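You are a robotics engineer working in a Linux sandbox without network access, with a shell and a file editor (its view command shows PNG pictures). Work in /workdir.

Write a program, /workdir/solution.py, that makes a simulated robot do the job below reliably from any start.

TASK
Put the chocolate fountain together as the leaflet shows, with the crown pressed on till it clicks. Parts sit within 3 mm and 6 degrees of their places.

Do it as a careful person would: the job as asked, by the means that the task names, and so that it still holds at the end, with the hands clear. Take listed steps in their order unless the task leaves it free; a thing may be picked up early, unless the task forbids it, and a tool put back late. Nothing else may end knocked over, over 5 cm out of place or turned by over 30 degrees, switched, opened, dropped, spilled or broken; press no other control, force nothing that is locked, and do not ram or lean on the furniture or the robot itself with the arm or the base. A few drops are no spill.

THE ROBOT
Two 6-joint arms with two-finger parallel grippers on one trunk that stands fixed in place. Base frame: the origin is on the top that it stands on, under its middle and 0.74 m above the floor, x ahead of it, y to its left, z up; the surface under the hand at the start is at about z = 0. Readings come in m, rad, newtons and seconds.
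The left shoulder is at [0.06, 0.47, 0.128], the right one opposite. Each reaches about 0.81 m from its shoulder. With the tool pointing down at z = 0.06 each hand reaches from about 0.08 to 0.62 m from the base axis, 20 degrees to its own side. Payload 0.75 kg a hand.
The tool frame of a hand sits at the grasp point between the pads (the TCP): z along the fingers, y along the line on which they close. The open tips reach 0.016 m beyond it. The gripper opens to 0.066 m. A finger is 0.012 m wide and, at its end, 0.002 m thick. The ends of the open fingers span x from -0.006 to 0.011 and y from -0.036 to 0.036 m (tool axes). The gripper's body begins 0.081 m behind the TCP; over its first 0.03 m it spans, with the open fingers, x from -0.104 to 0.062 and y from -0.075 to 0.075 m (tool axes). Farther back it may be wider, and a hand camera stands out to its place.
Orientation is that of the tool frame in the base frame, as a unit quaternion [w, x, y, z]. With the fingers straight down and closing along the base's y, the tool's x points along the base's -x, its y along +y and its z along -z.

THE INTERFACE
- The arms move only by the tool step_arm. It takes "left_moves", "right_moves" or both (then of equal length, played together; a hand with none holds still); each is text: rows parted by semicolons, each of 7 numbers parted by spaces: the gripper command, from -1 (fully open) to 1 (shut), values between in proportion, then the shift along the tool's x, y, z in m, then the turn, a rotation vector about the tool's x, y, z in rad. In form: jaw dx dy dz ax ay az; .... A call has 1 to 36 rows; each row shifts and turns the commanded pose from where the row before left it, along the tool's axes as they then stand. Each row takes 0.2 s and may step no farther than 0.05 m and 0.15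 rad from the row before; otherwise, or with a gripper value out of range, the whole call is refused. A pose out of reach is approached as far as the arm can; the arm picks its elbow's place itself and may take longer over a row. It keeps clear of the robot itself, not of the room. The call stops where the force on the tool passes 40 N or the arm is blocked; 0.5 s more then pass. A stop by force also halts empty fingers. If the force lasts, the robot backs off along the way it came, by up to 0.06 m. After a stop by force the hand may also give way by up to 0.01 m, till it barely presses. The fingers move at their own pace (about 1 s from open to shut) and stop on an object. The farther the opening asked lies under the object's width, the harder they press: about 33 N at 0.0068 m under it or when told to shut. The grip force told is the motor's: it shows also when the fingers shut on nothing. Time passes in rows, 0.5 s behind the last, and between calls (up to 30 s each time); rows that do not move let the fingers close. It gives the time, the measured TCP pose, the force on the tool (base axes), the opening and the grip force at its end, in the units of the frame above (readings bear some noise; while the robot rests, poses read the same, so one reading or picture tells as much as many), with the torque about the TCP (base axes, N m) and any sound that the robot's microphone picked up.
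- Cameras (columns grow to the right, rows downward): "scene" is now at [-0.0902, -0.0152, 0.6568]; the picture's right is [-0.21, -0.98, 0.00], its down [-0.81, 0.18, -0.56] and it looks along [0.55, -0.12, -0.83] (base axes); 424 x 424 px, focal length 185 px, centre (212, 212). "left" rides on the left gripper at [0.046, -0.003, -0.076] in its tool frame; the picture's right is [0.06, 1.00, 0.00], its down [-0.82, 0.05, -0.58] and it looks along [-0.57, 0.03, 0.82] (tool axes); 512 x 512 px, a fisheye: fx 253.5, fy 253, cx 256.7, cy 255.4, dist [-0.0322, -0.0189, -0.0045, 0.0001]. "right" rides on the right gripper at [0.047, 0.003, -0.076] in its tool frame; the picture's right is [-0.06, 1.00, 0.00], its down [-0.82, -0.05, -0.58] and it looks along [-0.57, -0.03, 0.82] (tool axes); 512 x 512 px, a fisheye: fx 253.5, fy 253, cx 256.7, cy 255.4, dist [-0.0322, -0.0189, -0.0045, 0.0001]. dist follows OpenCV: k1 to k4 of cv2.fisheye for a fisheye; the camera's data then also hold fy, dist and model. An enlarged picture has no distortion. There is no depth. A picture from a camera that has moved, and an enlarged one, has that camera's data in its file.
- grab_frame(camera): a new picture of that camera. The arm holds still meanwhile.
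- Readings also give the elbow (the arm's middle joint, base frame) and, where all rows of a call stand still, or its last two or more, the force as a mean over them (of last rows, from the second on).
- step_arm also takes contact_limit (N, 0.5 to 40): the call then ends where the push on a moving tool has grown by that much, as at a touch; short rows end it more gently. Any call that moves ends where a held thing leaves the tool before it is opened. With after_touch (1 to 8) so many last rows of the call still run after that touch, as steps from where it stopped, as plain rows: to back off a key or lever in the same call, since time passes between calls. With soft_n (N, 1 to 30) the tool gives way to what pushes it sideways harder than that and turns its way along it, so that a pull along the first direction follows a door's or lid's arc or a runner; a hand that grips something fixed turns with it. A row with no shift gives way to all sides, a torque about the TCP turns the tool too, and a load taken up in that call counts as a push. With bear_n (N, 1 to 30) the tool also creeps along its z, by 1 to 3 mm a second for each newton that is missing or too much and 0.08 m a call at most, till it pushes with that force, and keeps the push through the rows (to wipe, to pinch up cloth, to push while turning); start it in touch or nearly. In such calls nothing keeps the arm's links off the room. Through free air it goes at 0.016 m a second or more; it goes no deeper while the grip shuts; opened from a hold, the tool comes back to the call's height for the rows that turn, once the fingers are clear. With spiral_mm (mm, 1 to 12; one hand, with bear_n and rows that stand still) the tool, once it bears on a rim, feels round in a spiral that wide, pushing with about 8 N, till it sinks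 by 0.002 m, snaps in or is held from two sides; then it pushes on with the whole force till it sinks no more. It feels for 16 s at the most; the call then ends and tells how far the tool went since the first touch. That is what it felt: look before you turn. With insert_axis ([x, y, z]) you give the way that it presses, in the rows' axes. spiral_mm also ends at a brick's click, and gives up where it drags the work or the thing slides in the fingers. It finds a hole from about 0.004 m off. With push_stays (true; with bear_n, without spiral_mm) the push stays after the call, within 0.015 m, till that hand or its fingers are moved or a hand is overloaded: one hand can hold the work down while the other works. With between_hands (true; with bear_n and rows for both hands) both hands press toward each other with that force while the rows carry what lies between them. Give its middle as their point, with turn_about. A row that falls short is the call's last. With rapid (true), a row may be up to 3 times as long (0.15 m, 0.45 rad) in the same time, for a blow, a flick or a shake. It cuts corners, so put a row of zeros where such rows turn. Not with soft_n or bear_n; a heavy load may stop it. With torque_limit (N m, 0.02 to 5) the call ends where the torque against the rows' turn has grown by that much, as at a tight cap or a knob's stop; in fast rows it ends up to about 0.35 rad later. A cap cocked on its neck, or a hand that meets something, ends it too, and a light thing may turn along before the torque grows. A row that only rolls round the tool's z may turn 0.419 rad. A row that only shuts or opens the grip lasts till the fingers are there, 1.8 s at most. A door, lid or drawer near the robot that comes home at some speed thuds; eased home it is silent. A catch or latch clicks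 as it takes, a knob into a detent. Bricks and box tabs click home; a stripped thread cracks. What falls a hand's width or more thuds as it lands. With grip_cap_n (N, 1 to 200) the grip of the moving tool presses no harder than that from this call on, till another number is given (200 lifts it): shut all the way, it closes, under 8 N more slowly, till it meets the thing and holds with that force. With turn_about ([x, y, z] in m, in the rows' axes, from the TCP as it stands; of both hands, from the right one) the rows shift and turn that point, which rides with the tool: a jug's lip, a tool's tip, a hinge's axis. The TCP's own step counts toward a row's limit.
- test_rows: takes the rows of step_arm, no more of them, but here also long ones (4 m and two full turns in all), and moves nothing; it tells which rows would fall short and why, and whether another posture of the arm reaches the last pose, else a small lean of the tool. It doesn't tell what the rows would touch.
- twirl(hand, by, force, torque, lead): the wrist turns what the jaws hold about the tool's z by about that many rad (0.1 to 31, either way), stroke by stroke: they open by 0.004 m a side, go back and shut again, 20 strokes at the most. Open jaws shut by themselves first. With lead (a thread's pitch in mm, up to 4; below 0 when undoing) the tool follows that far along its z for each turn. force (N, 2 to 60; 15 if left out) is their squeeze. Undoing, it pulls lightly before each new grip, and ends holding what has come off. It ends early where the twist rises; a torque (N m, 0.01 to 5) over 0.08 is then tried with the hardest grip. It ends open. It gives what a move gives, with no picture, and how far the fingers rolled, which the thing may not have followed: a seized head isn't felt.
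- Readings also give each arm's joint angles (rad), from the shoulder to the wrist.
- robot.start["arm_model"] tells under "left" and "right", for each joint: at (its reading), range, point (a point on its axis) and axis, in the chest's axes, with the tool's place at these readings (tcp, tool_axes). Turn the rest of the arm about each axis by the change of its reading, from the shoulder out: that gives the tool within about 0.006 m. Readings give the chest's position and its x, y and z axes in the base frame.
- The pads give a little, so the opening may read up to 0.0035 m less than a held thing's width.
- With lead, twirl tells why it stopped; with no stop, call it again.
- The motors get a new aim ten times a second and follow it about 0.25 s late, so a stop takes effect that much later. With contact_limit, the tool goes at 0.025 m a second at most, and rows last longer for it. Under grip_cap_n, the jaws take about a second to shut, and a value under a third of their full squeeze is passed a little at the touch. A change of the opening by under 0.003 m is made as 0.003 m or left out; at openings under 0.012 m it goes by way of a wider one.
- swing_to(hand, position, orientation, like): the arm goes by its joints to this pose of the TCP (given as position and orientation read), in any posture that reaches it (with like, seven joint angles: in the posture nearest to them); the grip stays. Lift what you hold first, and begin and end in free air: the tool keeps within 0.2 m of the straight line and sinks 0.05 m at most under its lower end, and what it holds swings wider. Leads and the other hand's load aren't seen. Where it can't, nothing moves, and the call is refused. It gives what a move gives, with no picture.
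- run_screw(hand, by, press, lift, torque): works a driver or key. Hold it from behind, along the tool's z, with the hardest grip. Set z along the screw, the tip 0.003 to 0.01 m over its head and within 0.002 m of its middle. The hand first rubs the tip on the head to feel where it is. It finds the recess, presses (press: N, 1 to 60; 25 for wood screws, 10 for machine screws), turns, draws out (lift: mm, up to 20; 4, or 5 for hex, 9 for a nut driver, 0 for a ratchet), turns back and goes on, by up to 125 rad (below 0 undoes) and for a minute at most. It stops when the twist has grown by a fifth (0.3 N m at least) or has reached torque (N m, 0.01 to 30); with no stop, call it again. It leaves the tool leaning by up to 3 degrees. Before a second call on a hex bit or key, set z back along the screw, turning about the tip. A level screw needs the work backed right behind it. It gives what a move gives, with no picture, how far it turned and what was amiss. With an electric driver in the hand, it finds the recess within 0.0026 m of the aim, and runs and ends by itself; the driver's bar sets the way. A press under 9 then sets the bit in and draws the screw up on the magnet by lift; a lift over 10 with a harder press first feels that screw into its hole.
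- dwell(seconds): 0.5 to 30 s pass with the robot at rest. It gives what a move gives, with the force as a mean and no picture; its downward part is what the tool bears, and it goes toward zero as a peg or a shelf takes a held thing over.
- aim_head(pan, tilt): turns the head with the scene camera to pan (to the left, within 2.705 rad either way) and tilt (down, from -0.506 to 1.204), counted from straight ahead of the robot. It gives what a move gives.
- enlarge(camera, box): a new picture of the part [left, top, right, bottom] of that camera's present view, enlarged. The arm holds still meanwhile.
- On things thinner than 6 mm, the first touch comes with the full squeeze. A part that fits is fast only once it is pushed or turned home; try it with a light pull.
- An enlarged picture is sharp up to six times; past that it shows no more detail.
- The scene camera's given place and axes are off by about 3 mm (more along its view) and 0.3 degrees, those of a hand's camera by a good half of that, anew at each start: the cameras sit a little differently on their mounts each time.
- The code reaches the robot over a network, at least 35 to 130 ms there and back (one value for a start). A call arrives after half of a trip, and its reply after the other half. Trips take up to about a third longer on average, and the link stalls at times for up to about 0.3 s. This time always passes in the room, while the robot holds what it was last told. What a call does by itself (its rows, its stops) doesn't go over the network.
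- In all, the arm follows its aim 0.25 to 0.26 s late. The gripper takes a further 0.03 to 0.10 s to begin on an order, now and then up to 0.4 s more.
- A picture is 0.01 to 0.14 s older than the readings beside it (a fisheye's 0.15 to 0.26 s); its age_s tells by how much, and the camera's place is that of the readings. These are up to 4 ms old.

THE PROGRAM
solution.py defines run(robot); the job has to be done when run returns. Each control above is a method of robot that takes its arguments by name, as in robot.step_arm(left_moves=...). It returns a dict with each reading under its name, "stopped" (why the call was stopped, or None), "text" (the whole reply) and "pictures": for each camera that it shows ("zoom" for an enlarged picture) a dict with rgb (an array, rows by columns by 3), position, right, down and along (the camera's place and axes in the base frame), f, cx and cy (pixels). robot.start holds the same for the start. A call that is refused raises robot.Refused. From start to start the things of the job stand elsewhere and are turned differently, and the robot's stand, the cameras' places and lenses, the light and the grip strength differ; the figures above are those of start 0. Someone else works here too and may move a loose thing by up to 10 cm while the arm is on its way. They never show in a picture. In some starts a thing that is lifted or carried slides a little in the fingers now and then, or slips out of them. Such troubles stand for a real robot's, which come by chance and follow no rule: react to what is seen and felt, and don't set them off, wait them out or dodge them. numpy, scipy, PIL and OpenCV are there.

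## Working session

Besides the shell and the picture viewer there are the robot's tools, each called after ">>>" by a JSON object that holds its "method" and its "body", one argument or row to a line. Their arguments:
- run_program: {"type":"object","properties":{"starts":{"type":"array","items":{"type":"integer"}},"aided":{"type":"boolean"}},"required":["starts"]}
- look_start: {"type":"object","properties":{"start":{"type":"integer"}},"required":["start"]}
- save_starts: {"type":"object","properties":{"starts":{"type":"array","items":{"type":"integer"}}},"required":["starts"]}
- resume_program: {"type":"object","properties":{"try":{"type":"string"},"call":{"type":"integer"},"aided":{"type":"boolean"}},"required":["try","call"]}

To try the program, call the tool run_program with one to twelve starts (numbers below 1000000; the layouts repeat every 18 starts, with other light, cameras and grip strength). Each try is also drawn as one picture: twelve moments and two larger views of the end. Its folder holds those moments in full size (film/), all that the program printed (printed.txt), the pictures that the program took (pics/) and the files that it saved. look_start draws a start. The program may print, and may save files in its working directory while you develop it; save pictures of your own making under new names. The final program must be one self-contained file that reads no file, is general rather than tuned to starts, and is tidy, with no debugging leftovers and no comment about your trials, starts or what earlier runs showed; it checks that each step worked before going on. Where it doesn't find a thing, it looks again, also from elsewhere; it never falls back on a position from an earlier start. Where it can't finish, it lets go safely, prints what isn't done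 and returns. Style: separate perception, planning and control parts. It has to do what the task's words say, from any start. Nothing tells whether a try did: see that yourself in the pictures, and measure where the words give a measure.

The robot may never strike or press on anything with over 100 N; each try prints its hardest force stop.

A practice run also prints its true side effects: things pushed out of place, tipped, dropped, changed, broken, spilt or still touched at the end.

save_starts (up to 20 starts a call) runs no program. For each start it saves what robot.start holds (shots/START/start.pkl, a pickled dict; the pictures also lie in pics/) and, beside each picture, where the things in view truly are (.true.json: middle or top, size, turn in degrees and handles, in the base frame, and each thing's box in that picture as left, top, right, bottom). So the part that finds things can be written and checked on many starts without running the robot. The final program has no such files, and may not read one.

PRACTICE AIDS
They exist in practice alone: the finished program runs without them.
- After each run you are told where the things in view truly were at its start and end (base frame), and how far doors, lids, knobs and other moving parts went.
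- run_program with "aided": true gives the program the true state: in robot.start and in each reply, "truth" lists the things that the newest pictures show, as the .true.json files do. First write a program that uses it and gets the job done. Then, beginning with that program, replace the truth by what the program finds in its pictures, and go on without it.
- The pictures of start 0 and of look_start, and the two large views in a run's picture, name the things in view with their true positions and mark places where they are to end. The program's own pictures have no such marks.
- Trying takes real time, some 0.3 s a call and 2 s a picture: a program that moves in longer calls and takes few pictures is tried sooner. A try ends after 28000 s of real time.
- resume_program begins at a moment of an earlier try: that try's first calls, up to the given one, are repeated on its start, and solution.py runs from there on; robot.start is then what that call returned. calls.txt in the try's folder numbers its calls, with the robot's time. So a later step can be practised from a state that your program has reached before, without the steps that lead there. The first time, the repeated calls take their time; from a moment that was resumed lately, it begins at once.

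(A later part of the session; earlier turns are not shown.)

```bash
cd /workdir; cat src/d_match.py src/e_arm.py src/f_parts.py
```

```text
# ======================================================================================
# Perception: fitting a shape to the edges of a picture
# ======================================================================================

class Outline:
    """The edge points that a shape shows in a picture when it has the pose `M` there."""

    def __init__(self, picture, shape, M, hidden=None, gap=5.0, most=700, border=4):
        self.picture, self.M = picture, M
        middle = apply(M, shape.middle)
        reach = np.linalg.norm(middle) if picture.dist is not None else max(middle[2], 0.05)
        self.scale = picture.focal[0] / max(reach, 0.05)
        points, tangents, curves = shape.edges(inv(M)[:3, 3], max(gap / self.scale, 0.4 * MM))
        seen = apply(M, points)
        keep = picture.inside(picture.project(seen), border) & (seen[:, 2] > 0.01)
        self.whole = int(keep.sum())
        if hidden is not None and keep.any():
            keep[keep] = ~hidden(seen[keep])
        keep = np.flatnonzero(keep)
        self.share = len(keep) / max(self.whole, 1)
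        self.gap = gap * max(len(keep) / most, 1)
        if len(keep) > most:
            keep = keep[np.linspace(0, len(keep) - 1, most).astype(int)]
        self.points, self.tangents, self.curves = points[keep], tangents[keep], curves[keep]
        self.move(M)
        self.crowded = self.find_crowded()

    def __len__(self):
        return len(self.points)

    def move(self, M):
        self.M = M
        seen = apply(M, self.points)
        self.pixels = self.picture.project(seen)
        slopes = self.picture.slopes(seen) @ M[:3, :3]
        run = np.einsum("nij,nj->ni", slopes, self.tangents)
        self.normals = unit(np.c_[run[:, 1], -run[:, 0]])
        self.flow = np.concatenate([slopes, np.cross(self.points[:, None], slopes)], -1)
        self.across = np.einsum("ni,nij->nj", self.normals, self.flow)
        self.fineness = np.linalg.norm(self.across[:, :3], axis=1)

    def find_crowded(self):
        """Points with another edge so close beside them that the two blur into one."""
        d = self.pixels[None] - self.pixels[:, None]
        across = np.abs(np.einsum("ijk,ik->ij", d, self.normals))
        beside = (across < 3.5) & (across > 0.3) & ((d ** 2).sum(-1) < 12 + (0.6 * self.gap) ** 2)
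        alike = np.abs(self.normals @ self.normals.T) > 0.85
        return (beside & alike & (self.curves[None] != self.curves[:, None])).any(1)

    def scores(self, twists, reach):
        """How well the outline meets edges under each of many changes of pose."""
        result = []
        for part in np.array_split(twists, 1 + len(twists) // 1500):
            R = self.M[:3, :3] @ Rotation.from_rotvec(part[:, 3:]).as_matrix()
            seen = self.points @ R.transpose(0, 2, 1) + apply(self.M, part[:, :3])[:, None]
            result.append(self.picture.score(self.picture.project(seen), self.normals, reach).mean(1))
        return np.concatenate(result)

    def snap(self, width):
        """Distance across each point to the likeliest edge, and how much that edge counts."""
        half = np.ceil(2.5 * width + 1)
        offsets = np.arange(-half, half + 0.25, 0.5)
        across, along = self.picture.slope_across(self.pixels, self.normals, offsets)
        left, middle, right = across[:, :-2], across[:, 1:-1], across[:, 2:]
        crest = (middle > left) & (middle >= right) & (middle > 1.6 * along[:, 1:-1])
        at = offsets[1:-1] + 0.25 * (left - right) / np.minimum(left - 2 * middle + right, -1e-6) * crest
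        strength = crest * np.clip((middle - 1.5) / (middle + 2), 0, 1)
        worth = strength * np.exp(-0.5 * (at / width) ** 2)
        best = (np.arange(len(at)), worth.argmax(1))
        return at[best], worth[best]


class Match:
    """The outcome of a fit: the pose in the camera's frame and how sure it is."""

    def __init__(self, outline, twist, spread, width):
        self.M, self.twist, self.spread, self.outline = outline.M, twist, spread, outline
        _, worth = outline.snap(width)
        self.support = float(np.mean(worth)) if len(outline) else 0.0
        self.length = len(outline) * outline.gap


def refine(picture, shape, M0, spread, twist, hidden, widths):
    """Robust Gauss-Newton fit of the outline to the nearest edges, under the prior `spread`."""
    prior = np.linalg.inv(spread)
    for width in widths:
        outline = Outline(picture, shape, nudge(M0, twist), hidden)
        if len(outline) < 12:
            return None
        floor = max(1.0, 0.15 * MM * outline.scale)
        for _ in range(3):
            off, worth = outline.snap(width * floor)
            per_curve = np.bincount(outline.curves, worth)[outline.curves] * outline.gap
            weight = worth * outline.gap / (20 + per_curve / 10)
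            weight /= 0.5 ** 2 + (0.1 * MM * outline.fineness) ** 2 + 1.5 ** 2 * outline.crowded
            information = outline.across.T @ (outline.across * weight[:, None])
            step = np.linalg.solve(information + prior,
                                   outline.across.T @ (weight * off) - prior @ twist)
            outline.move(nudge(outline.M, step))
            twist = twist_between(M0, outline.M)
    return Match(outline, twist, np.linalg.inv(information + prior), floor)


def search(outline, spread, keep=4):
    """Coarse-to-fine search, within the prior `spread`, for the poses that meet most edges."""
    root = np.linalg.cholesky(spread)
    _, sizes, axes = np.linalg.svd(outline.flow.reshape(-1, 6) @ root, full_matrices=False)
    sizes = sizes / np.sqrt(len(outline))
    to_twist = axes @ root.T
    reach = 2.0
    while reach < 16 and (reach < sizes[2] / 1.5 or sizes[0] * sizes[1] > 90 * reach ** 2):
        reach *= 2

    def rate(z):
        return outline.scores(z @ to_twist, reach) - 0.004 * (z ** 2).sum(1)

    def leaders(z, value, count):
        chosen = []
        for i in np.argsort(-value)[:40 * count]:
            if all(np.linalg.norm((z[i] - z[k]) * sizes) > 1.5 * reach for k in chosen):
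                chosen.append(i)
                if len(chosen) == count:
                    break
        return z[chosen], value[chosen]

    grid = [np.arange(-int(3.5 * s / reach), int(3.5 * s / reach) + 1) * reach / s for s in sizes[:2]]
    z = np.array([(a, b, 0, 0, 0, 0) for a in grid[0] for b in grid[1] if a * a + b * b < 12.5], float)
    z, value = leaders(z, rate(z), 12)
    random = np.random.default_rng(0)
    while True:
        value = rate(z)
        for stride in (1.2, 0.8, 0.5):
            steps = random.normal(size=(len(z), 60, 6)) * np.minimum(stride * reach / sizes, 0.8)
            trials = z[:, None] + steps
            rated = rate(trials.reshape(-1, 6)).reshape(len(z), -1)
            better = rated.max(1) > value
            z[better] = trials[np.arange(len(z)), rated.argmax(1)][better]
            value = np.maximum(value, rated.max(1))
        z, value = leaders(z, value, max(keep, len(z) * 2 // 3))
        if reach <= 2:
            return z[:keep] @ to_twist
        reach /= 2


def match(picture, shape, M, spread, hidden=None):
    """Finds the shape near the pose M, whose covariance is `spread`."""
    spread = spread + np.diag([1e-10] * 3 + [1e-8] * 3)
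    outline = Outline(picture, shape, M, hidden, most=220, border=-20)
    if len(outline) < 12:
        return None
    prior = np.linalg.inv(spread)
    fits = [refine(picture, shape, M, spread, twist, hidden, (2.0, 1.2))
            for twist in search(outline, spread)]
    fits = [f for f in fits if f is not None]
    if not fits:
        return None
    longest = max(f.length for f in fits)
    best = max(fits, key=lambda f: f.support * np.sqrt(f.length / longest)
               - 0.004 * f.twist @ prior @ f.twist)
    best = refine(picture, shape, M, spread, best.twist, hidden, (1.0, 0.8))
    if best is not None:
        best.surprise = float(np.sqrt(best.twist @ prior @ best.twist))
    return best


# ======================================================================================
# The arm's kinematics
# ======================================================================================

def about_y(a):
    c, s = np.cos(a), np.sin(a)
    return np.array([[c, 0, s], [0, 1, 0], [-s, 0, c]])


def about_z(a):
    c, s = np.cos(a), np.sin(a)
    return np.array([[c, -s, 0], [s, c, 0], [0, 0, 1]])


def tool_axes(bearing, tilt, roll=0.0):
    """The tool pointing down, then raised by `tilt` towards `bearing`."""
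    return about_z(bearing) @ about_y(np.pi - tilt) @ about_z(roll)


class Kinematics:
    """Joints: waist, shoulder, elbow, forearm roll, wrist pitch, wrist roll; the left arm's
    rolls are mirrored so that both arms share the same formulas."""

    USED = [0, 1, 3, 4, 5, 6]
    UPPER, FORE, HAND, KINK = np.hypot(0.3, 0.06), 0.3, 0.2, np.arctan2(0.06, 0.3)

    def __init__(self, hand, start):
        model = start["arm_model"][hand]
        self.shoulder = np.array(model["point"][1]) + start["chest position"]
        side = np.sign(model["axis"][0][2])
        self.signs = np.array([side, 1, 1, side, 1, side])
        self.low, self.high = np.array(model["range"])[self.USED].T

    def joints(self, reading):
        return np.array(reading)[self.USED] * self.signs

    def frames(self, q):
        """Elbow, wrist and tool pose."""
        waist = about_z(q[0])
        elbow = self.shoulder + self.UPPER * (waist @ about_y(q[1] + self.KINK))[:, 2]
        forearm = waist @ about_y(q[1] + q[2])
        wrist = elbow + self.FORE * forearm[:, 2]
        R = forearm @ about_z(q[3]) @ about_y(q[4]) @ about_z(q[5])
        return elbow, wrist, pose(wrist + self.HAND * R[:, 2], R)

    def tool(self, q):
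        return self.frames(q)[2]

    def jacobian(self, q, point=None):
        """Shift of a point on the tool, and the tool's turn, per turn of each joint."""
        elbow, wrist, T = self.frames(q)
        forearm = about_z(q[0]) @ about_y(q[1] + q[2])
        axes = np.array([UP, forearm[:, 1], forearm[:, 1], forearm[:, 2],
                         (forearm @ about_z(q[3]))[:, 1], T[:3, 2]])
        pivots = np.array([self.shoulder, self.shoulder, elbow, wrist, wrist, wrist])
        return np.r_[np.cross(axes, (T[:3, 3] if point is None else point) - pivots).T, axes.T]

    def solve(self, T, near=None):
        """Joints that reach T, with the forearm rolled least or nearest to `near`."""
        w = T[:3, 3] - self.HAND * T[:3, 2] - self.shoulder
        reach = np.linalg.norm(w)
        if not 0.1 < reach < self.UPPER + self.FORE:
            return None
        inner = np.arccos((self.UPPER ** 2 + reach ** 2 - self.FORE ** 2) / (2 * self.UPPER * reach))
        outer = np.arccos((self.FORE ** 2 + reach ** 2 - self.UPPER ** 2) / (2 * self.FORE * reach))
        waist, slope = np.arctan2(w[1], w[0]), np.arccos(w[2] / reach)
        shoulder = slope - inner - self.KINK
        R = (about_z(waist) @ about_y(slope + outer)).T @ T[:3, :3]
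        roll = wrap(np.arctan2(R[1, 2], R[0, 2]) - (0 if near is None else near[3]), np.pi)
        roll += 0 if near is None else near[3]
        R = about_z(roll).T @ R
        return np.array([waist, shoulder, slope + outer - shoulder, roll,
                         np.arctan2(R[0, 2], R[2, 2]), np.arctan2(R[1, 0], R[1, 1])])

    def slack(self, q):
        """The least angle left before a joint's end."""
        return -1.0 if q is None else float(np.minimum(q - self.low, self.high - q).min())

    def bearing(self, point):
        return np.arctan2(*(point - self.shoulder)[1::-1])


# ======================================================================================
# What the parts and the gripper look like (mm)
# ======================================================================================

def tier(rim, knee, collar, bore):
    return Lathe([(rim - 2, 0), (rim, 0), (rim - 3.6, 10), (knee, 18.6), (collar, 22), (collar, 34.5),
                  (collar - 0.5, 35), (bore, 35), (bore, 21), (knee, 16), (rim - 5.5, 9)], faint=[6])


SHAPES = {
    "base": Lathe([(0, 0), (79.3, 0), (83.7, 6.6), (78.7, 35), (69, 56), (62, 66), (60, 66), (60, 70),
                   (14.87, 70), (14.87, 80), (11.94, 83), (0, 83)], faint=[1]),
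    "basin": Lathe([(15.1, 0), (58, 0), (81, 15), (90.3, 33.5), (92, 34.9), (92, 35), (88, 35), (78, 15),
                    (55, 2), (18.25, 2), (18.25, 15.1), (15.1, 15.1)], faint=[0, 3, 4]),
    "auger": Lathe([(0, 0), (10.48, 0), (10.48, 18), (6, 22), (6, 149.3), (5, 150.3), (3.05, 150.3),
                    (3.05, 165), (1.5, 168), (0, 168)], faint=[5, 7]),
    "tower": Lathe([(20.4, 0), (26.4, 0), (26.4, 49.3), (25.7, 50), (23.4, 50), (23.4, 85.3), (22.7, 86),
                    (20.4, 86), (20.4, 121.3), (19.7, 122), (17.4, 122), (17.4, 165.3), (16.7, 166),
                    (13.8, 166), (13.8, 25), (20.4, 15)], faint=[3, 6, 9, 12]),
    "large tier": tier(70, 47, 26.5, 23.9),
    "middle tier": tier(56, 38.5, 23.5, 20.9),
    "small tier": tier(43, 30.5, 20.5, 17.9),
    "crown": Lathe([(17.5, 0), (20.4, 0), (20.4, 11), (28, 21.9), (28, 22), (27, 22), (19.15, 10.2),
                    (13.8, 10.2), (13.8, 7.4), (17.5, 7.4)], faint=[3, 5]),
    "guide": Lathe([(4.95, 0), (12.6, 0), (13.63, 1), (13.63, 7.75), (17, 7.75), (17, 10.35), (8.92, 10.35),
                    (8.92, 33.1), (8.05, 34), (3.23, 34), (3.23, 3)]),
}

FINGER = [(x, y, z) for z, xs, ys in ((16, (-5.5, 5.5), (0, 2)), (-38, (-20, 31), (3, 23)),
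                                      (-56, (-25, 35), (3, 25)), (-78, (-21, 26), (3, 25)))
          for x in xs for y in ys]
FINGERS = {side: Hull([(x, side * y, z) for x, y, z in FINGER]) for side in (1, -1)}
HAND_BODY = [
    Hull.box((-22, 25), (-76, 76), (-106, -77)),
    Hull.box((-36, 28), (-32, 32), (-232, -90)),
    Hull([(x, y, z) for x, z in ((-104, -94), (-118, -119), (-75, -139), (-30, -132), (-30, -104))
          for y in (-26, 26)]),
]
HAND_CAMERA = Hull.box((25, 62), (-11, 11), (-93, -70))


def hand_hulls(gap, camera=True):
    """The gripper's convex pieces, each with its offset in the tool's frame."""
    pieces = [(FINGERS[side], np.array([0, side * gap / 2, 0])) for side in (1, -1)]
    return pieces + [(hull, np.zeros(3)) for hull in HAND_BODY + [HAND_CAMERA] * camera]
```

```bash
cd /workdir; cat dev/x0.py dev/util.py dev/cal.py dev/e3.py; cat mont.py
```

```text
import numpy as np, pickle
from scipy.spatial.transform import Rotation as Ro
def R_of(q): return Ro.from_quat([q[1],q[2],q[3],q[0]]).as_matrix()
def rot(v): return Ro.from_rotvec(v).as_matrix()
def rv(R): return Ro.from_matrix(R).as_rotvec()
def mkT(R,p):
    T=np.eye(4);T[:3,:3]=R;T[:3,3]=p;return T
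def toolR(az,tilt,flip=False):
    z=np.array([np.sin(tilt)*np.cos(az),np.sin(tilt)*np.sin(az),-np.cos(tilt)]);y=np.array([-np.sin(az),np.cos(az),0])
    if flip:y=-y
    return np.column_stack([np.cross(y,z),y,z])
SH={'left':np.array([0.06,0.47,0.128]),'right':np.array([0.06,-0.47,0.128])}
D=np.radians
class X:
    def __init__(s,robot):
        s.r=robot;s.last=dict(robot.start);s.log=[];s.n=0
        s.cmd={h:s.pose(h) for h in SH};s.jaw={h:(-1 if s.last[h+'_finger_gap']>0.06 else 1) for h in SH}
        s.truth={t['name']:t for t in robot.start.get('truth',[])}
        s.log.append(dict(n=0,call='start',reply={k:v for k,v in robot.start.items() if k!='pictures'}))
    def pose(s,h): return mkT(R_of(s.last[h+'_orientation']),s.last[h+'_position'])
    def call(s,name,**kw):
        r=getattr(s.r,name)(**kw);s.n+=1
        s.last.update({k:v for k,v in r.items() if k!='pictures'})
        for t in r.get('truth',[]): s.truth[t['name']]=t
        s.log.append(dict(n=s.n,call=name,kw=kw,reply={k:v for k,v in r.items() if k!='pictures'},state={k:v for k,v in s.last.items() if k not in('pictures','text','truth')},cmd={h:s.cmd[h].copy() for h in SH},cams={c:{k:v for k,v in p.items() if k!='rgb'} for c,p in r['pictures'].items()}))
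        if r['stopped']: print('  stopped',s.n,r['stopped'])
        return r
    def save(s): pickle.dump(s.log,open('log.pkl','wb'))
    def go(s,h,T,step=0.03,astep=0.12,still=0,**kw):
        A=s.cmd[h];d=T[:3,3]-A[:3,3];w=rv(A[:3,:3].T@T[:3,:3])
        n=max(1,int(np.ceil(max(np.linalg.norm(d)/step,np.linalg.norm(w)/astep))))
        P=[mkT(A[:3,:3]@rot(w*i/n),A[:3,3]+d*i/n) for i in range(1,n+1)]+[T]*still
        return s.path(h,P,**kw)
    def path(s,h,P,**kw):
        A=s.cmd[h];rows=[]
        for B in P:
            M=np.linalg.inv(A)@B;rows.append('%.3f '%s.jaw[h]+' '.join('%.5f'%v for v in [*M[:3,3],*rv(M[:3,:3])]));A=B
        for i in range(0,len(rows),36):
            s.cmd[h]=P[min(i+35,len(P)-1)]
            r=s.call('step_arm',**{h+'_moves':';'.join(rows[i:i+36])},**kw)
            if r['stopped']:
                s.cmd[h]=s.pose(h);break
        return r
    def settle(s,h,T,n=3,**kw):
        r=s.go(h,T,**kw)
        for i in range(n):
            M=s.pose(h);e=T[:3,3]-M[:3,3];w=rv(T[:3,:3]@M[:3,:3].T)
            if np.linalg.norm(e)<0.0007 and np.linalg.norm(w)<0.006:break
            r=s.go(h,mkT(rot(w)@s.cmd[h][:3,:3],s.cmd[h][:3,3]+e))
        return r
    def grip(s,h,j,**kw):
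        s.jaw[h]=j
        return s.call('step_arm',**{h+'_moves':'%.3f 0 0 0 0 0 0'%j},**kw)
    def radial(s,h,p):
        return np.arctan2(p[1]-SH[h][1],p[0]-SH[h][0])
    def at(s,h,p,tilt=0,daz=0,flip=False):
        return mkT(toolR(s.radial(h,p)+D(daz),D(tilt),flip),p)
    def frame(s,c):
        r=s.call('grab_frame',camera=c);s.lastpic=r['pictures'][c];return s.lastpic
    def campose(s,c):
        p=s.r.start['pictures'][c];C=mkT(np.column_stack([p['right'],p['down'],p['along']]),p['position'])
        if c!='scene':
            T0=mkT(R_of(s.r.start[c+'_orientation']),s.r.start[c+'_position']);C=s.pose(c)@np.linalg.inv(T0)@C
        return C,p
    def zoom(s,c,P,size):
        C,p=s.campose(c);v=C[:3,:3].T@(np.array(P)-C[:3,3]);hw=size/2/np.linalg.norm(v)
        if c=='scene':
            u=np.array([p['cx'],p['cy']])+p['f']*v[:2]/v[2];hw*=p['f']*np.linalg.norm(v)/v[2];N=424
        else:
            r=np.hypot(v[0],v[1]);th=np.arctan2(r,v[2]);k=p['dist'];td=th*(1+k[0]*th**2+k[1]*th**4+k[2]*th**6+k[3]*th**8)
            u=np.array([p['cx'],p['cy']])+p['f']*td*v[:2]/r;hw*=p['f'];N=512
        b=np.clip([u[0]-hw,u[1]-hw,u[0]+hw,u[1]+hw],0,N)
        try: return s.call('enlarge',camera=c,box=[int(round(x)) for x in b])['pictures']['zoom']
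        except s.r.Refused as e: s.n+=1;print('refused',e)
    def c(s,n): return np.array(s.truth[n]['centre'])
    def show(s,h,tag=''):
        M=s.pose(h);C=s.cmd[h]
        print(s.n,tag,h,'p',np.round(M[:3,3],4),'err',np.round((M[:3,3]-C[:3,3])*1e3,1),np.round(np.degrees(rv(M[:3,:3]@C[:3,:3].T)),1),'F',s.last[h+'_ft_force'],'gap',s.last[h+'_finger_gap'],s.last[h+'_grip_force'],'q',s.last[h+'_joint angles'])
import sys,os,glob,json,pickle
sys.path.insert(0,'/workdir')
from PIL import Image
from mont import mont
def load_src(*names):
    g={}
    for n in names: exec(compile(open(f'/workdir/src/{n}.py').read(),f'/workdir/src/{n}.py','exec'),g)
    return g
import numpy as np
def load_run(d):
    """log entries, with .pic file attached to the ones that took a picture"""
    log=pickle.load(open(d+'/log.pkl','rb'))
    files=[f for f in sorted(glob.glob(d+'/pics/*.png'),key=lambda f:int(os.path.basename(f).split('_')[0])) if not os.path.basename(f).startswith('000')]
    k=0
    for e in log:
        if e.get('cams'):
            e['file']=files[k];k+=1;e['cam']=e['kw']['camera']
    assert k==len(files),(k,len(files))
    return log
def pic_data(e):
    d=dict(list(e['cams'].values())[0]);d['rgb']=np.array(Image.open(e['file']).convert('RGB'));return d
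import sys,time; sys.path.insert(0,'dev')
from util import *
globals().update(load_src('a_math','b_shapes','c_picture','d_match'))
import prof
def shapes(v): return {n:Lathe(p,f) for n,(p,f) in prof.profiles(v).items()}
def quatR(q): return Rotation.from_quat([q[1],q[2],q[3],q[0]]).as_matrix()
def draw(P,fits,size=512):
    k=size/P.size[0];im=cv2.resize((255*(P.rgb/255.)**0.7).astype(np.uint8),None,fx=k,fy=k,interpolation=cv2.INTER_CUBIC)
    for f in fits:
        if f is None: continue
        o=f.outline;off,w=o.snap(max(1,0.15e-3*o.scale))
        for u,ww in zip(o.pixels,w): cv2.circle(im,tuple(np.rint(((u+0.5)*k-0.5)*8).astype(int)),6,(0,255,0) if ww>0.2 else (255,0,0),-1,cv2.LINE_AA,3)
    return Image.fromarray(im)
def adj(M):
    R,p=M[:3,:3],M[:3,3];S=np.array([[0,-p[2],p[1]],[p[2],0,-p[0]],[-p[1],p[0],0]])
    return np.block([[R,S@R],[np.zeros((3,3)),R]])
def true_pose(e,name,holder=None):
    t={t['name']:t for t in e['reply']['truth']}[name];R=rot([0,0,t['yaw']*DEG])
    if holder: R=quatR(e['state'][holder+'_orientation'])@np.diag([-1,1,-1.])
    return pose(np.array(t['centre'])-R[:,2]*t['size'][2]/2,R)
def fit_one(e,name,S,holder=None):
    P=Picture(pic_data(e));T=true_pose(e,name,holder);M=inv(P.stated)@T
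    cs=np.diag(np.array([3*MM]*3+[0.3*DEG]*3 if e['cam']=='scene' else [5*MM]*3+[3*DEG]*3)**2)
    A=adj(inv(M));C=A@cs@A.T+np.diag(np.array([.5*MM]*3+([3*DEG]*2 if holder else [1e-4]*2)+[1e-4])**2)
    # search with a wide border
    return P,match(P,S[name],M,C),M,C
JOBS=[(4,4,'fountain base',None),(4,5,'basin',None),(4,6,'auger',None),(4,7,'tower',None),(4,8,'large tier',None),(4,9,'middle tier',None),(4,10,'small tier',None),(4,11,'auger guide',None),(4,12,'crown',None),
 (4,18,'tower',None),(4,24,'auger',None),(4,31,'small tier',None),(4,37,'fountain base',None),(4,41,'fountain base',None),(4,38,'fountain base',None),
 (5,21,'crown','left'),(5,26,'crown','left'),(5,58,'auger guide','left'),(5,63,'auger guide','left'),(5,94,'basin','left'),(5,131,'large tier','right'),(5,168,'middle tier','right'),(5,204,'auger','right'),(5,241,'tower','right')]
if __name__=='__main__':
    L={4:load_run('runs/004_start0'),5:load_run('runs/005_start0')};S=shapes(prof.V);ims=[]
    for r,n,name,h in JOBS:
        t0=time.time();P,f,M,C=fit_one(L[r][n],name,S,h)
        print(r,n,name,f and (round(f.support,2),round(f.surprise,1)),round(time.time()-t0,1));ims.append(draw(P,[f],330))
    mont(ims,'pics/a.png',6)
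def run(robot):
    x=X(robot)
    try: main(x)
    finally: x.save()
def main(x):
    rng=np.random.default_rng(int(x.c('basin')[0]*1000))
    K={h:Kinematics(h,x.r.start) for h in HANDS}
    def jgo(h,q1):
        q0=K[h].solve(x.cmd[h],K[h].joints(x.last[h+'_joint angles']))
        n=int(np.abs(q1-q0).max()/0.06)+2
        P=[K[h].tool(q0+(q1-q0)*i/n) for i in range(1,n+1)]
        if min(T[2,3] for T in P)<0.215: return False
        x.path(h,P+[P[-1]]);return True
    park=lambda h:K[h].solve(x.at(h,[0.25,0.47*(1 if h=='left' else -1),0.30],30))
    for h in HANDS: x.frame(h);jgo(h,park(h))
    for h in HANDS:
        k=0
        while k<30:
            p=rng.uniform([0.12,-0.5,0.23],[0.42,0.5,0.32]);T=pose(p,tool_axes(K[h].bearing(p)+rng.normal()*0.5,rng.uniform(0,1.0),rng.normal()*0.8))
            q=K[h].solve(T)
            if K[h].slack(q)<0.2 or q[4]<0.3 or (p[1] if h=='left' else -p[1])<-0.15 or np.hypot(*K[h].frames(q)[1][:2])<0.16: continue
            ax=T[:3,:3]@[-0.57,0,0.82]
            if sum(unit(x.c(n)-p)@ax>0.75 for n in ['fountain base','basin','large tier','middle tier','tower','small tier'])<3: continue
            if not jgo(h,q): continue
            k+=1;x.show(h);x.frame(h)
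            if k%5==0:
                for d in ([0,0,0.015],[0,0,-0.015],[0,0.015,0],[0,-0.015,0]):
                    x.go(h,shifted(T,d));x.go(h,T,still=1);x.show(h,'  again');x.frame(h)
        jgo(h,park(h))
import sys
from PIL import Image
def mont(files,out,cols=3,size=None,rot=False):
    ims=[Image.open(f).convert('RGB') if isinstance(f,str) else f for f in files]
    if rot: ims=[i.rotate(180) for i in ims]
    if size: ims=[i.resize((size,int(size*i.height/i.width)),Image.LANCZOS) for i in ims]
    w=max(i.width for i in ims);h=max(i.height for i in ims)
    W=Image.new('RGB',(w*min(cols,len(ims)),h*((len(ims)+cols-1)//cols)))
    for k,i in enumerate(ims): W.paste(i,((k%cols)*w,(k//cols)*h))
    W.save(out)
if __name__=='__main__':
    mont(sys.argv[4:],sys.argv[1],int(sys.argv[2]),int(sys.argv[3]) or None)
```

View /workdir/start0/pics/000_scene.png

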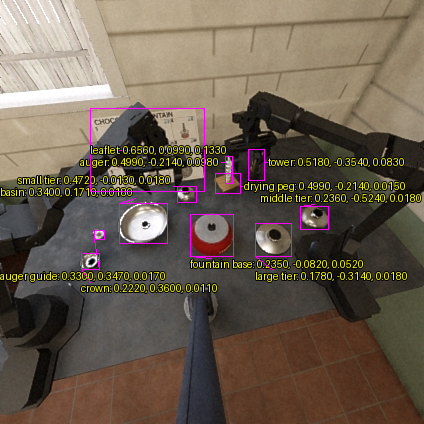

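```bash
cd /workdir; ls runs/004_start0 runs/004_start0/pics runs/005_start0/pics; cat dev/e1.py dev/e2.py dev/prof.py dev/cal2.py; cat dev/V.json | tr -d '\n ' 
```

```text
runs/004_start0:
calls.txt
film
film.png
log.pkl
pics
printed.txt
solution.py

runs/004_start0/pics:
000_left.json
000_left.png
000_right.json
000_right.png
000_scene.json
000_scene.png
004_scene.json
004_scene.png
005_zoom.json
005_zoom.png
006_zoom.json
006_zoom.png
007_zoom.json
007_zoom.png
008_zoom.json
008_zoom.png
009_zoom.json
009_zoom.png
010_zoom.json
010_zoom.png
011_zoom.json
011_zoom.png
012_zoom.json
012_zoom.png
013_zoom.json
013_zoom.png
014_left.json
014_left.png
015_right.json
015_right.png
018_right.json
018_right.png
019_zoom.json
019_zoom.png
020_zoom.json
020_zoom.png
021_zoom.json
021_zoom.png
022_zoom.json
022_zoom.png
025_right.json
025_right.png
026_zoom.json
026_zoom.png
027_zoom.json
027_zoom.png
028_zoom.json
028_zoom.png
029_zoom.json
029_zoom.png
032_right.json
032_right.png
033_zoom.json
033_zoom.png
036_right.json
036_right.png
039_right.json
039_right.png
040_zoom.json
040_zoom.png
041_zoom.json
041_zoom.png
044_right.json
044_right.png
045_zoom.json
045_zoom.png
049_left.json
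049_left.png
050_zoom.json
050_zoom.png
051_zoom.json
051_zoom.png
053_zoom.json
053_zoom.png
054_zoom.json
054_zoom.png
057_zoom.json
057_zoom.png
058_zoom.json
058_zoom.png
059_right.json
059_right.png

runs/005_start0/pics:
000_left.json
000_left.png
000_right.json
000_right.png
000_scene.json
000_scene.png
008_left.json
008_left.png
014_left.json
014_left.png
016_left.json
016_left.png
020_left.json
020_left.png
024_right.json
024_right.png
025_zoom.json
025_zoom.png
026_zoom.json
026_zoom.png
029_right.json
029_right.png
030_zoom.json
030_zoom.png
044_left.json
044_left.png
052_left.json
052_left.png
058_left.json
058_left.png
060_left.json
060_left.png
064_left.json
064_left.png
068_right.json
068_right.png
069_zoom.json
069_zoom.png
070_zoom.json
070_zoom.png
073_right.json
073_right.png
074_zoom.json
074_zoom.png
087_left.json
087_left.png
095_left.json
095_left.png
101_left.json
101_left.png
103_left.json
103_left.png
107_left.json
107_left.png
110_right.json
110_right.png
111_zoom.json
111_zoom.png
112_zoom.json
112_zoom.png
116_right.json
116_right.png
117_zoom.json
117_zoom.png
131_left.json
131_left.png
139_right.json
139_right.png
144_right.json
144_right.png
146_right.json
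146_right.png
150_right.json
150_right.png
153_left.json
153_left.png
154_zoom.json
154_zoom.png
155_zoom.json
155_zoom.png
159_left.json
159_left.png
160_zoom.json
160_zoom.png
173_right.json
173_right.png
180_right.json
180_right.png
186_right.json
186_right.png
188_right.json
188_right.png
191_right.json
191_right.png
195_left.json
195_left.png
196_zoom.json
196_zoom.png
197_zoom.json
197_zoom.png
200_left.json
200_left.png
201_zoom.json
201_zoom.png
214_right.json
214_right.png
220_right.json
220_right.png
226_right.json
226_right.png
228_right.json
228_right.png
231_right.json
231_right.png
235_left.json
235_left.png
236_zoom.json
236_zoom.png
237_zoom.json
237_zoom.png
240_left.json
240_left.png
241_zoom.json
241_zoom.png
253_right.json
253_right.png
261_right.json
261_right.png
266_right.json
266_right.png
268_right.json
268_right.png
271_right.json
271_right.png
275_left.json
275_left.png
276_zoom.json
276_zoom.png
277_zoom.json
277_zoom.png
280_left.json
280_left.png
281_zoom.json
281_zoom.png
293_right.json
293_right.png
def run(robot):
    x=X(robot)
    try: main(x)
    finally: x.save()
def main(x):
    L,R='left','right'
    x.go(L,x.at(L,[0.25,0.40,0.28],30));x.show(L)
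    x.go(R,x.at(R,[0.30,-0.42,0.28],30));x.show(R)
    x.frame('scene')
    for n in ['fountain base','basin','auger','tower','large tier','middle tier','small tier','auger guide','crown']:
        x.zoom('scene',x.c(n),max(x.truth[n]['size'])*1.2)
    x.frame(L);x.frame(R)
    # side views
    x.go(R,x.at(R,[0.42,-0.385,0.25],50));x.go(R,x.at(R,[0.42,-0.385,0.085],50));x.show(R);x.frame(R)
    t=x.c('tower');x.zoom(R,t,0.2)
    for z in (0.03,0.085,0.14): x.zoom(R,[t[0],t[1],z],0.08)
    x.go(R,x.at(R,[0.40,-0.28,0.10],50));x.show(R);x.frame(R)
    t=x.c('auger');x.zoom(R,t,0.2)
    for z in (0.04,0.10,0.16): x.zoom(R,[t[0],t[1],z],0.08)
    x.go(R,x.at(R,[0.37,-0.16,0.07],50));x.go(R,x.at(R,[0.41,-0.095,0.05],45));x.show(R);x.frame(R)
    x.zoom(R,x.c('small tier'),0.11)
    x.go(R,x.at(R,[0.41,-0.095,0.28],45));x.show(R);x.frame(R)
    x.go(R,x.at(R,[0.21,-0.17,0.28],45));x.go(R,x.at(R,[0.21,-0.17,0.11],45));x.show(R);x.frame(R)
    t=x.c('fountain base');x.zoom(R,t,0.2);x.zoom(R,[t[0],t[1],0.088],0.055)
    x.go(R,x.at(R,[0.22,-0.14,0.2],10));x.show(R);x.frame(R);x.zoom(R,[t[0],t[1],0.088],0.055)
    # look at the right gripper from the left one
    x.go(R,mkT(toolR(0,0),[0.36,-0.10,0.16]));x.show(R)
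    x.go(L,mkT(toolR(D(-90),D(55)),[0.36,0.12,0.22]));x.show(L);x.frame(L)
    x.zoom(L,[0.36,-0.10,0.25],0.28);x.zoom(L,[0.36,-0.10,0.18],0.1)
    x.go(R,mkT(toolR(D(90),0),[0.36,-0.10,0.16]));x.show(R)
    x.zoom(L,[0.36,-0.10,0.25],0.28);x.zoom(L,[0.36,-0.10,0.18],0.1)
    x.grip(R,1);x.show(R);x.zoom(L,[0.36,-0.10,0.25],0.28);x.zoom(L,[0.36,-0.10,0.18],0.1);x.frame(R)
def run(robot):
    x=X(robot)
    try: main(x)
    finally: x.save()
def inspect(x,h,n,zg,size,mid,length=0):
    o='left' if h=='right' else 'right'; sg=1 if h=='right' else -1
    c=x.c(n);P=lambda z:x.at(h,[c[0],c[1],z],0)
    x.go(o,x.at(o,[0.30,sg*0.36,0.28],30))
    x.go(h,P(0.24));x.settle(h,P(zg+0.05));x.frame(h);x.settle(h,P(zg),step=0.01);x.show(h,n);x.frame(h)
    x.grip(h,1);x.show(h,'shut');print(x.truth[n]);x.frame(h)
    x.go(h,P(zg+0.04),step=0.01);x.go(h,P(0.24));x.show(h,'up');x.frame(h);print(x.truth[n])
    S=np.array([0.22,-sg*0.14,0.30])
    x.go(h,mkT(toolR(sg*D(80),0),S))
    x.go(o,mkT(toolR(-sg*D(80),D(55)),[0.22,sg*0.0,0.29-mid]));x.frame(o)
    x.zoom(o,S-[0,0,mid],size+0.06);print(x.truth[n])
    x.zoom('scene',S-[0,0,mid],size+0.02)
    x.go(o,mkT(toolR(-sg*D(80),D(55)),[0.22,sg*0.06,0.29]))
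    S2=S-[0,sg*length,0]
    x.go(h,mkT(toolR(sg*D(80),D(80)),S2));x.frame(o)
    x.zoom(o,S+[0,sg*0.01,-0.01],(size if not length else 0.04)+0.06);print(x.truth[n])
    x.go(o,x.at(o,[0.30,sg*0.36,0.28],30))
    x.go(h,mkT(toolR(sg*D(80),0),S))
    x.go(h,P(0.24));x.go(h,P(zg+0.03));x.settle(h,P(zg+0.001),step=0.01);x.grip(h,-1);x.go(h,P(0.26));x.frame(h);print(x.truth[n])
def main(x):
    L,R='left','right'
    inspect(x,L,'crown',0.026,0.056,0.015)
    inspect(x,L,'auger guide',0.034,0.034,0.017)
    inspect(x,L,'basin',0.022,0.184,0.0)
    inspect(x,R,'large tier',0.040,0.14,0.02)
    inspect(x,R,'middle tier',0.040,0.112,0.02)
    inspect(x,R,'auger',0.162,0.168,0.065,0.14)
    inspect(x,R,'tower',0.155,0.166,0.07,0.15)
# parametrised profiles for calibration
import numpy as np
V=dict(
 b_r0=81,b_r1=84,b_z1=6,b_r2=80,b_z2=35,b_r3=72,b_z3=56,b_r4=63,b_z4=68,b_rd=58,b_zd=72,b_rh=14,b_zh=85,b_rc=11,b_zc=88,
 n_r0=56,n_r1=80,n_z1=14,n_r2=90,n_z2=33,n_ri=88,n_rc=18,n_zc=16,n_rh=14.7,n_zf=3,
 t_r0=26,t_r1=23,t_r2=20,t_r3=17,t_z0=48,t_z1=84,t_z2=120,t_ri=14.5,t_rb=18.7,t_c=0.6,
 L_r1=66,L_r2=46,L_rc=26.5,L_ri=23.5,M_r1=52,M_r2=37,M_rc=23.5,M_ri=20.5,S_r1=39,S_r2=28.5,S_rc=20.5,S_ri=17.5,T_z1=10,T_z2=19.5,T_zc=23,T_c=0.6,
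 c_rc=21,c_zc=12,c_ri=26,c_rs=19,c_zs=12,c_rh=14.2,c_rb=17.5,c_zb=8,
 g_rs=13.7,g_zs=7.5,g_zf=10,g_rk=9,g_rh=3.6,g_rc=5.5,g_c=0.8,
 a_rh=9,a_zh=17,a_zk=21,a_rc=5.5,a_zs=152,a_rp=3,a_pitch=19,a_z0=22,a_ph=0,a_turns=5.5)
def tier(v,k,R):
    rc,ri=v[k+'_rc'],v[k+'_ri']
    return [(R-2,0),(R,0),(v[k+'_r1'],v['T_z1']),(v[k+'_r2'],v['T_z2']),(rc,v['T_zc']),(rc,35-v['T_c']),(rc-v['T_c'],35),(ri,35),(ri,21),(v[k+'_r2'],v['T_z2']-2),(v[k+'_r1']-2,v['T_z1']-1)]
def profiles(v):
    g=lambda k:v[k];c=v['t_c']
    return {
 'fountain base':([(0,0),(v['b_r0'],0),(84,v['b_z1']),(v['b_r2'],35),(v['b_r3'],56),(v['b_r4'],v['b_z4']),(v['b_rd'],v['b_z4']),(v['b_rd'],v['b_zd']),(v['b_rh'],v['b_zd']),(v['b_rh'],v['b_zh']),(v['b_rc'],v['b_zc']),(0,v['b_zc'])],[]),
 'basin':([(v['n_rh'],0),(v['n_r0'],0),(v['n_r1'],v['n_z1']),(v['n_r2'],v['n_z2']),(92,v['n_z2']),(92,35),(v['n_ri'],35),(78,15),(55,v['n_zf']),(v['n_rc'],v['n_zf']),(v['n_rc'],v['n_zc']),(v['n_rh'],v['n_zc'])],[7,8]),
 'tower':([(v['t_rb'],0),(v['t_r0'],0),(v['t_r0'],v['t_z0']-c),(v['t_r0']-c,v['t_z0']),(v['t_r1'],v['t_z0']),(v['t_r1'],v['t_z1']-c),(v['t_r1']-c,v['t_z1']),(v['t_r2'],v['t_z1']),(v['t_r2'],v['t_z2']-c),(v['t_r2']-c,v['t_z2']),(v['t_r3'],v['t_z2']),(v['t_r3'],166-c),(v['t_r3']-c,166),(v['t_ri'],166),(v['t_ri'],25),(v['t_rb'],15)],[3,6,9,12]),
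 'large tier':(tier(v,'L',70),[6]),'middle tier':(tier(v,'M',56),[6]),'small tier':(tier(v,'S',43),[6]),
 'crown':([(v['c_rb'],0),(v['c_rc'],0),(v['c_rc'],v['c_zc']),(28,21.7),(28,22),(v['c_ri'],22),(v['c_rs'],v['c_zs']),(v['c_rh'],v['c_zs']),(v['c_rh'],v['c_zb']),(v['c_rb'],v['c_zb'])],[3]),
 'auger guide':([(v['g_rc'],0),(v['g_rs']-1,0),(v['g_rs'],1),(v['g_rs'],v['g_zs']),(17,v['g_zs']),(17,v['g_zf']),(v['g_rk'],v['g_zf']),(v['g_rk'],34-v['g_c']),(v['g_rk']-v['g_c'],34),(v['g_rh'],34),(v['g_rh'],3)],[]),
 'auger':([(0,0),(v['a_rh'],0),(v['a_rh'],v['a_zh']),(v['a_rc'],v['a_zk']),(v['a_rc'],v['a_zs']-1),(v['a_rc']-1,v['a_zs']),(v['a_rp'],v['a_zs']),(v['a_rp'],165),(1.5,168),(0,168)],[5,7]),
 }
import sys,time; sys.path.insert(0,'dev')
from cal import *
def calibrate(name,views,V,widths=(5,4,3,2,2,1.5,1,1,1),fixed=(),sig=2.0,verbose=True):
    """views: list of dict(P,M,M0,C,hidden)"""
    base=np.array(prof.profiles(V)[name][0],float);keys=[];dP=[]
    for k in V:
        if k in fixed: continue
        d=np.array(prof.profiles({**V,k:V[k]+1})[name][0],float)-base
        if np.abs(d).max()>0: keys.append(k);dP.append(d)
    dP=np.array(dP);V0=dict(V);n=len(keys)
    for w in widths:
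        S=shapes(V)[name];H=np.eye(n)/sig**2;g=np.array([V0[k]-V[k] for k in keys])/sig**2;keepv=[]
        for v in views:
            o=Outline(v['P'],S,v['M'],v.get('hidden'),gap=3,most=1500)
            if len(o)<12: continue
            off,worth=o.snap(w*max(1,0.15e-3*o.scale))
            i=o.curves//3;j=(i+1)%len(base);r=np.hypot(*o.points[:,:2].T)
            t=np.where(o.curves%3==0,0,np.hypot(r-S.a[i,0],o.points[:,2]-S.a[i,1])/S.length[i])
            d=(dP[:,i]*(1-t)[:,None]+dP[:,j]*t[:,None])*MM
            G=(o.across[:,0]*o.points[:,0]/r+o.across[:,1]*o.points[:,1]/r)*d[...,0]+o.across[:,2]*d[...,1];G=G.T
            pc=np.bincount(o.curves,worth)[o.curves]*o.gap;W=worth*o.gap/(20+pc/10)/(0.4**2+(0.05e-3*o.fineness)**2)
            J=o.across;pr=np.linalg.inv(v['C']+np.eye(6)*1e-9);A=J.T@(J*W[:,None])+pr;B=J.T@(G*W[:,None]);b=J.T@(W*off)-pr@twist_between(v['M0'],v['M'])
            Ai=np.linalg.inv(A);H+=G.T@(G*W[:,None])-B.T@Ai@B;g+=G.T@(W*off)-B.T@Ai@b;keepv.append((v,Ai,B,b));v['sup']=worth.mean()
        dv=np.linalg.solve(H,g)
        for k,d in zip(keys,dv): V[k]+=d
        for v,Ai,B,b in keepv: v['M']=nudge(v['M'],Ai@(b-B@dv))
    sd=np.sqrt(np.diag(np.linalg.inv(H)))
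    if verbose: print(name,' '.join(f'{k}={V[k]:.2f}({s:.2f})' for k,s in zip(keys,sd)),'| sup',np.round([v.get('sup',0) for v in views],2)[:12])
if __name__=='__main__':
    L={4:load_run('runs/004_start0'),5:load_run('runs/005_start0')};V=dict(prof.V)
    V.update(b_rd=60,b_zd=74,b_z4=70,b_r4=66,a_rc=6,c_ri=26.5)
    jobs=JOBS+[(4,19,'tower',None),(4,20,'tower',None),(4,21,'tower',None),(4,25,'auger',None),(4,27,'auger',None),(4,36,'fountain base',None),(4,40,'fountain base',None),(5,136,'large tier','right'),(5,173,'middle tier','right'),(5,246,'tower','right'),(5,99,'basin','left'),(5,80,'basin',None),(5,85,'basin',None),(5,7,'crown',None),(5,44,'auger guide',None),(5,117,'large tier',None),(5,154,'middle tier',None),(5,227,'tower',None)]
    out=[]
    for name in prof.profiles(V):
        for rep in range(2):
            views=[]
            for r,n,nm,h in jobs:
                if nm==name:
                    P,f,M,C=fit_one(L[r][n],name,shapes(V),h)
                    if f and f.support>0.25: views.append(dict(P=P,M=f.M,M0=M,C=C,id=(r,n)))
            calibrate(name,views,V,verbose=rep)
        out+=[(name,v) for v in views]
    json.dump(V,open('dev/V.json','w'))
    class F:pass
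    ims=[]
    for name,v in out:
        if v['id'] in [(4,37),(4,41),(4,4),(4,5),(5,85),(5,94),(5,246),(4,12),(5,26),(5,7),(5,63),(4,27)]:
            f=F();f.outline=Outline(v['P'],shapes(V)[name],v['M']);ims.append(draw(v['P'],[f],450))
    mont(ims,'pics/a.png',4)
{"b_r0":79.34289797485238,"b_r1":84,"b_z1":6.623614949920796,"b_r2":79.04376521822783,"b_z2":35,"b_r3":67.1991577442884,"b_z3":56,"b_r4":60.28670295418804,"b_z4":70.21025241697652,"b_rd":60.27836580457682,"b_zd":70.23184269992812,"b_rh":14.927645733800635,"b_zh":80.18744543031147,"b_rc":11.988692554550934,"b_zc":83.24387636867289,"n_r0":58.86723014460336,"n_r1":81.20540343773263,"n_z1":15.327607923198505,"n_r2":90.29155503928955,"n_z2":34.96118587944165,"n_ri":87.98911590033953,"n_rc":18.24644960495422,"n_zc":15.1758956263624,"n_rh":15.109446264187293,"n_zf":1.2004984116252073,"t_r0":26.389600891779327,"t_r1":23.348197938750225,"t_r2":20.39833361717747,"t_r3":17.31572778902091,"t_z0":49.805819254430276,"t_z1":85.86246539406979,"t_z2":121.95347485174521,"t_ri":13.807207568624937,"t_rb":20.370777426541395,"t_c":0.7187611770369605,"L_r1":66.45746647374655,"L_r2":46.762363997451295,"L_rc":25.27478392531219,"L_ri":23.898095952228353,"M_r1":54.62390122881188,"M_r2":41.51321467576032,"M_rc":23.50983565854596,"M_ri":20.939822306084558,"S_r1":37.55274798616308,"S_r2":31.987652580855816,"S_rc":20.45711024685529,"S_ri":17.820844619389796,"T_z1":11.217260891606696,"T_z2":17.98184649923335,"T_zc":22.04454551367853,"T_c":0.5055609438713419,"c_rc":20.356818219588654,"c_zc":11.694862061825473,"c_ri":27.561957613916217,"c_rs":19.150686472809678,"c_zs":10.179505591264444,"c_rh":13.80930670967708,"c_rb":17.523760607588585,"c_zb":7.347146305077679,"g_rs":13.631172554159209,"g_zs":7.7483229886287885,"g_zf":10.363243525449665,"g_rk":8.921351537591912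,"g_rh":3.2314490015218587,"g_rc":4.953277107408466,"g_c":0.8672203281015822,"a_rh":10.477753484042008,"a_zh":17.8576094272707,"a_zk":21.897631896054513,"a_rc":6.027497051306126,"a_zs":150.33849261770249,"a_rp":3.087629264752233,"a_pitch":19,"a_z0":22,"a_ph":0,"a_turns":5.5}
```

```bash
cd /workdir; P=runs/004_start0/pics; python mont.py pics/a.png 4 400 $P/005_zoom.png $P/006_zoom.png $P/007_zoom.png $P/008_zoom.png $P/009_zoom.png $P/012_zoom.png $P/013_zoom.png $P/026_zoom.png $P/028_zoom.png $P/041_zoom.png $P/045_zoom.png $P/050_zoom.png; P=runs/005_start0/pics; python mont.py pics/b.png 4 400 $P/016_left.png $P/060_left.png $P/103_left.png $P/146_right.png $P/228_right.png $P/268_right.png $P/241_zoom.png $P/281_zoom.png
```

```text
(no output)
```

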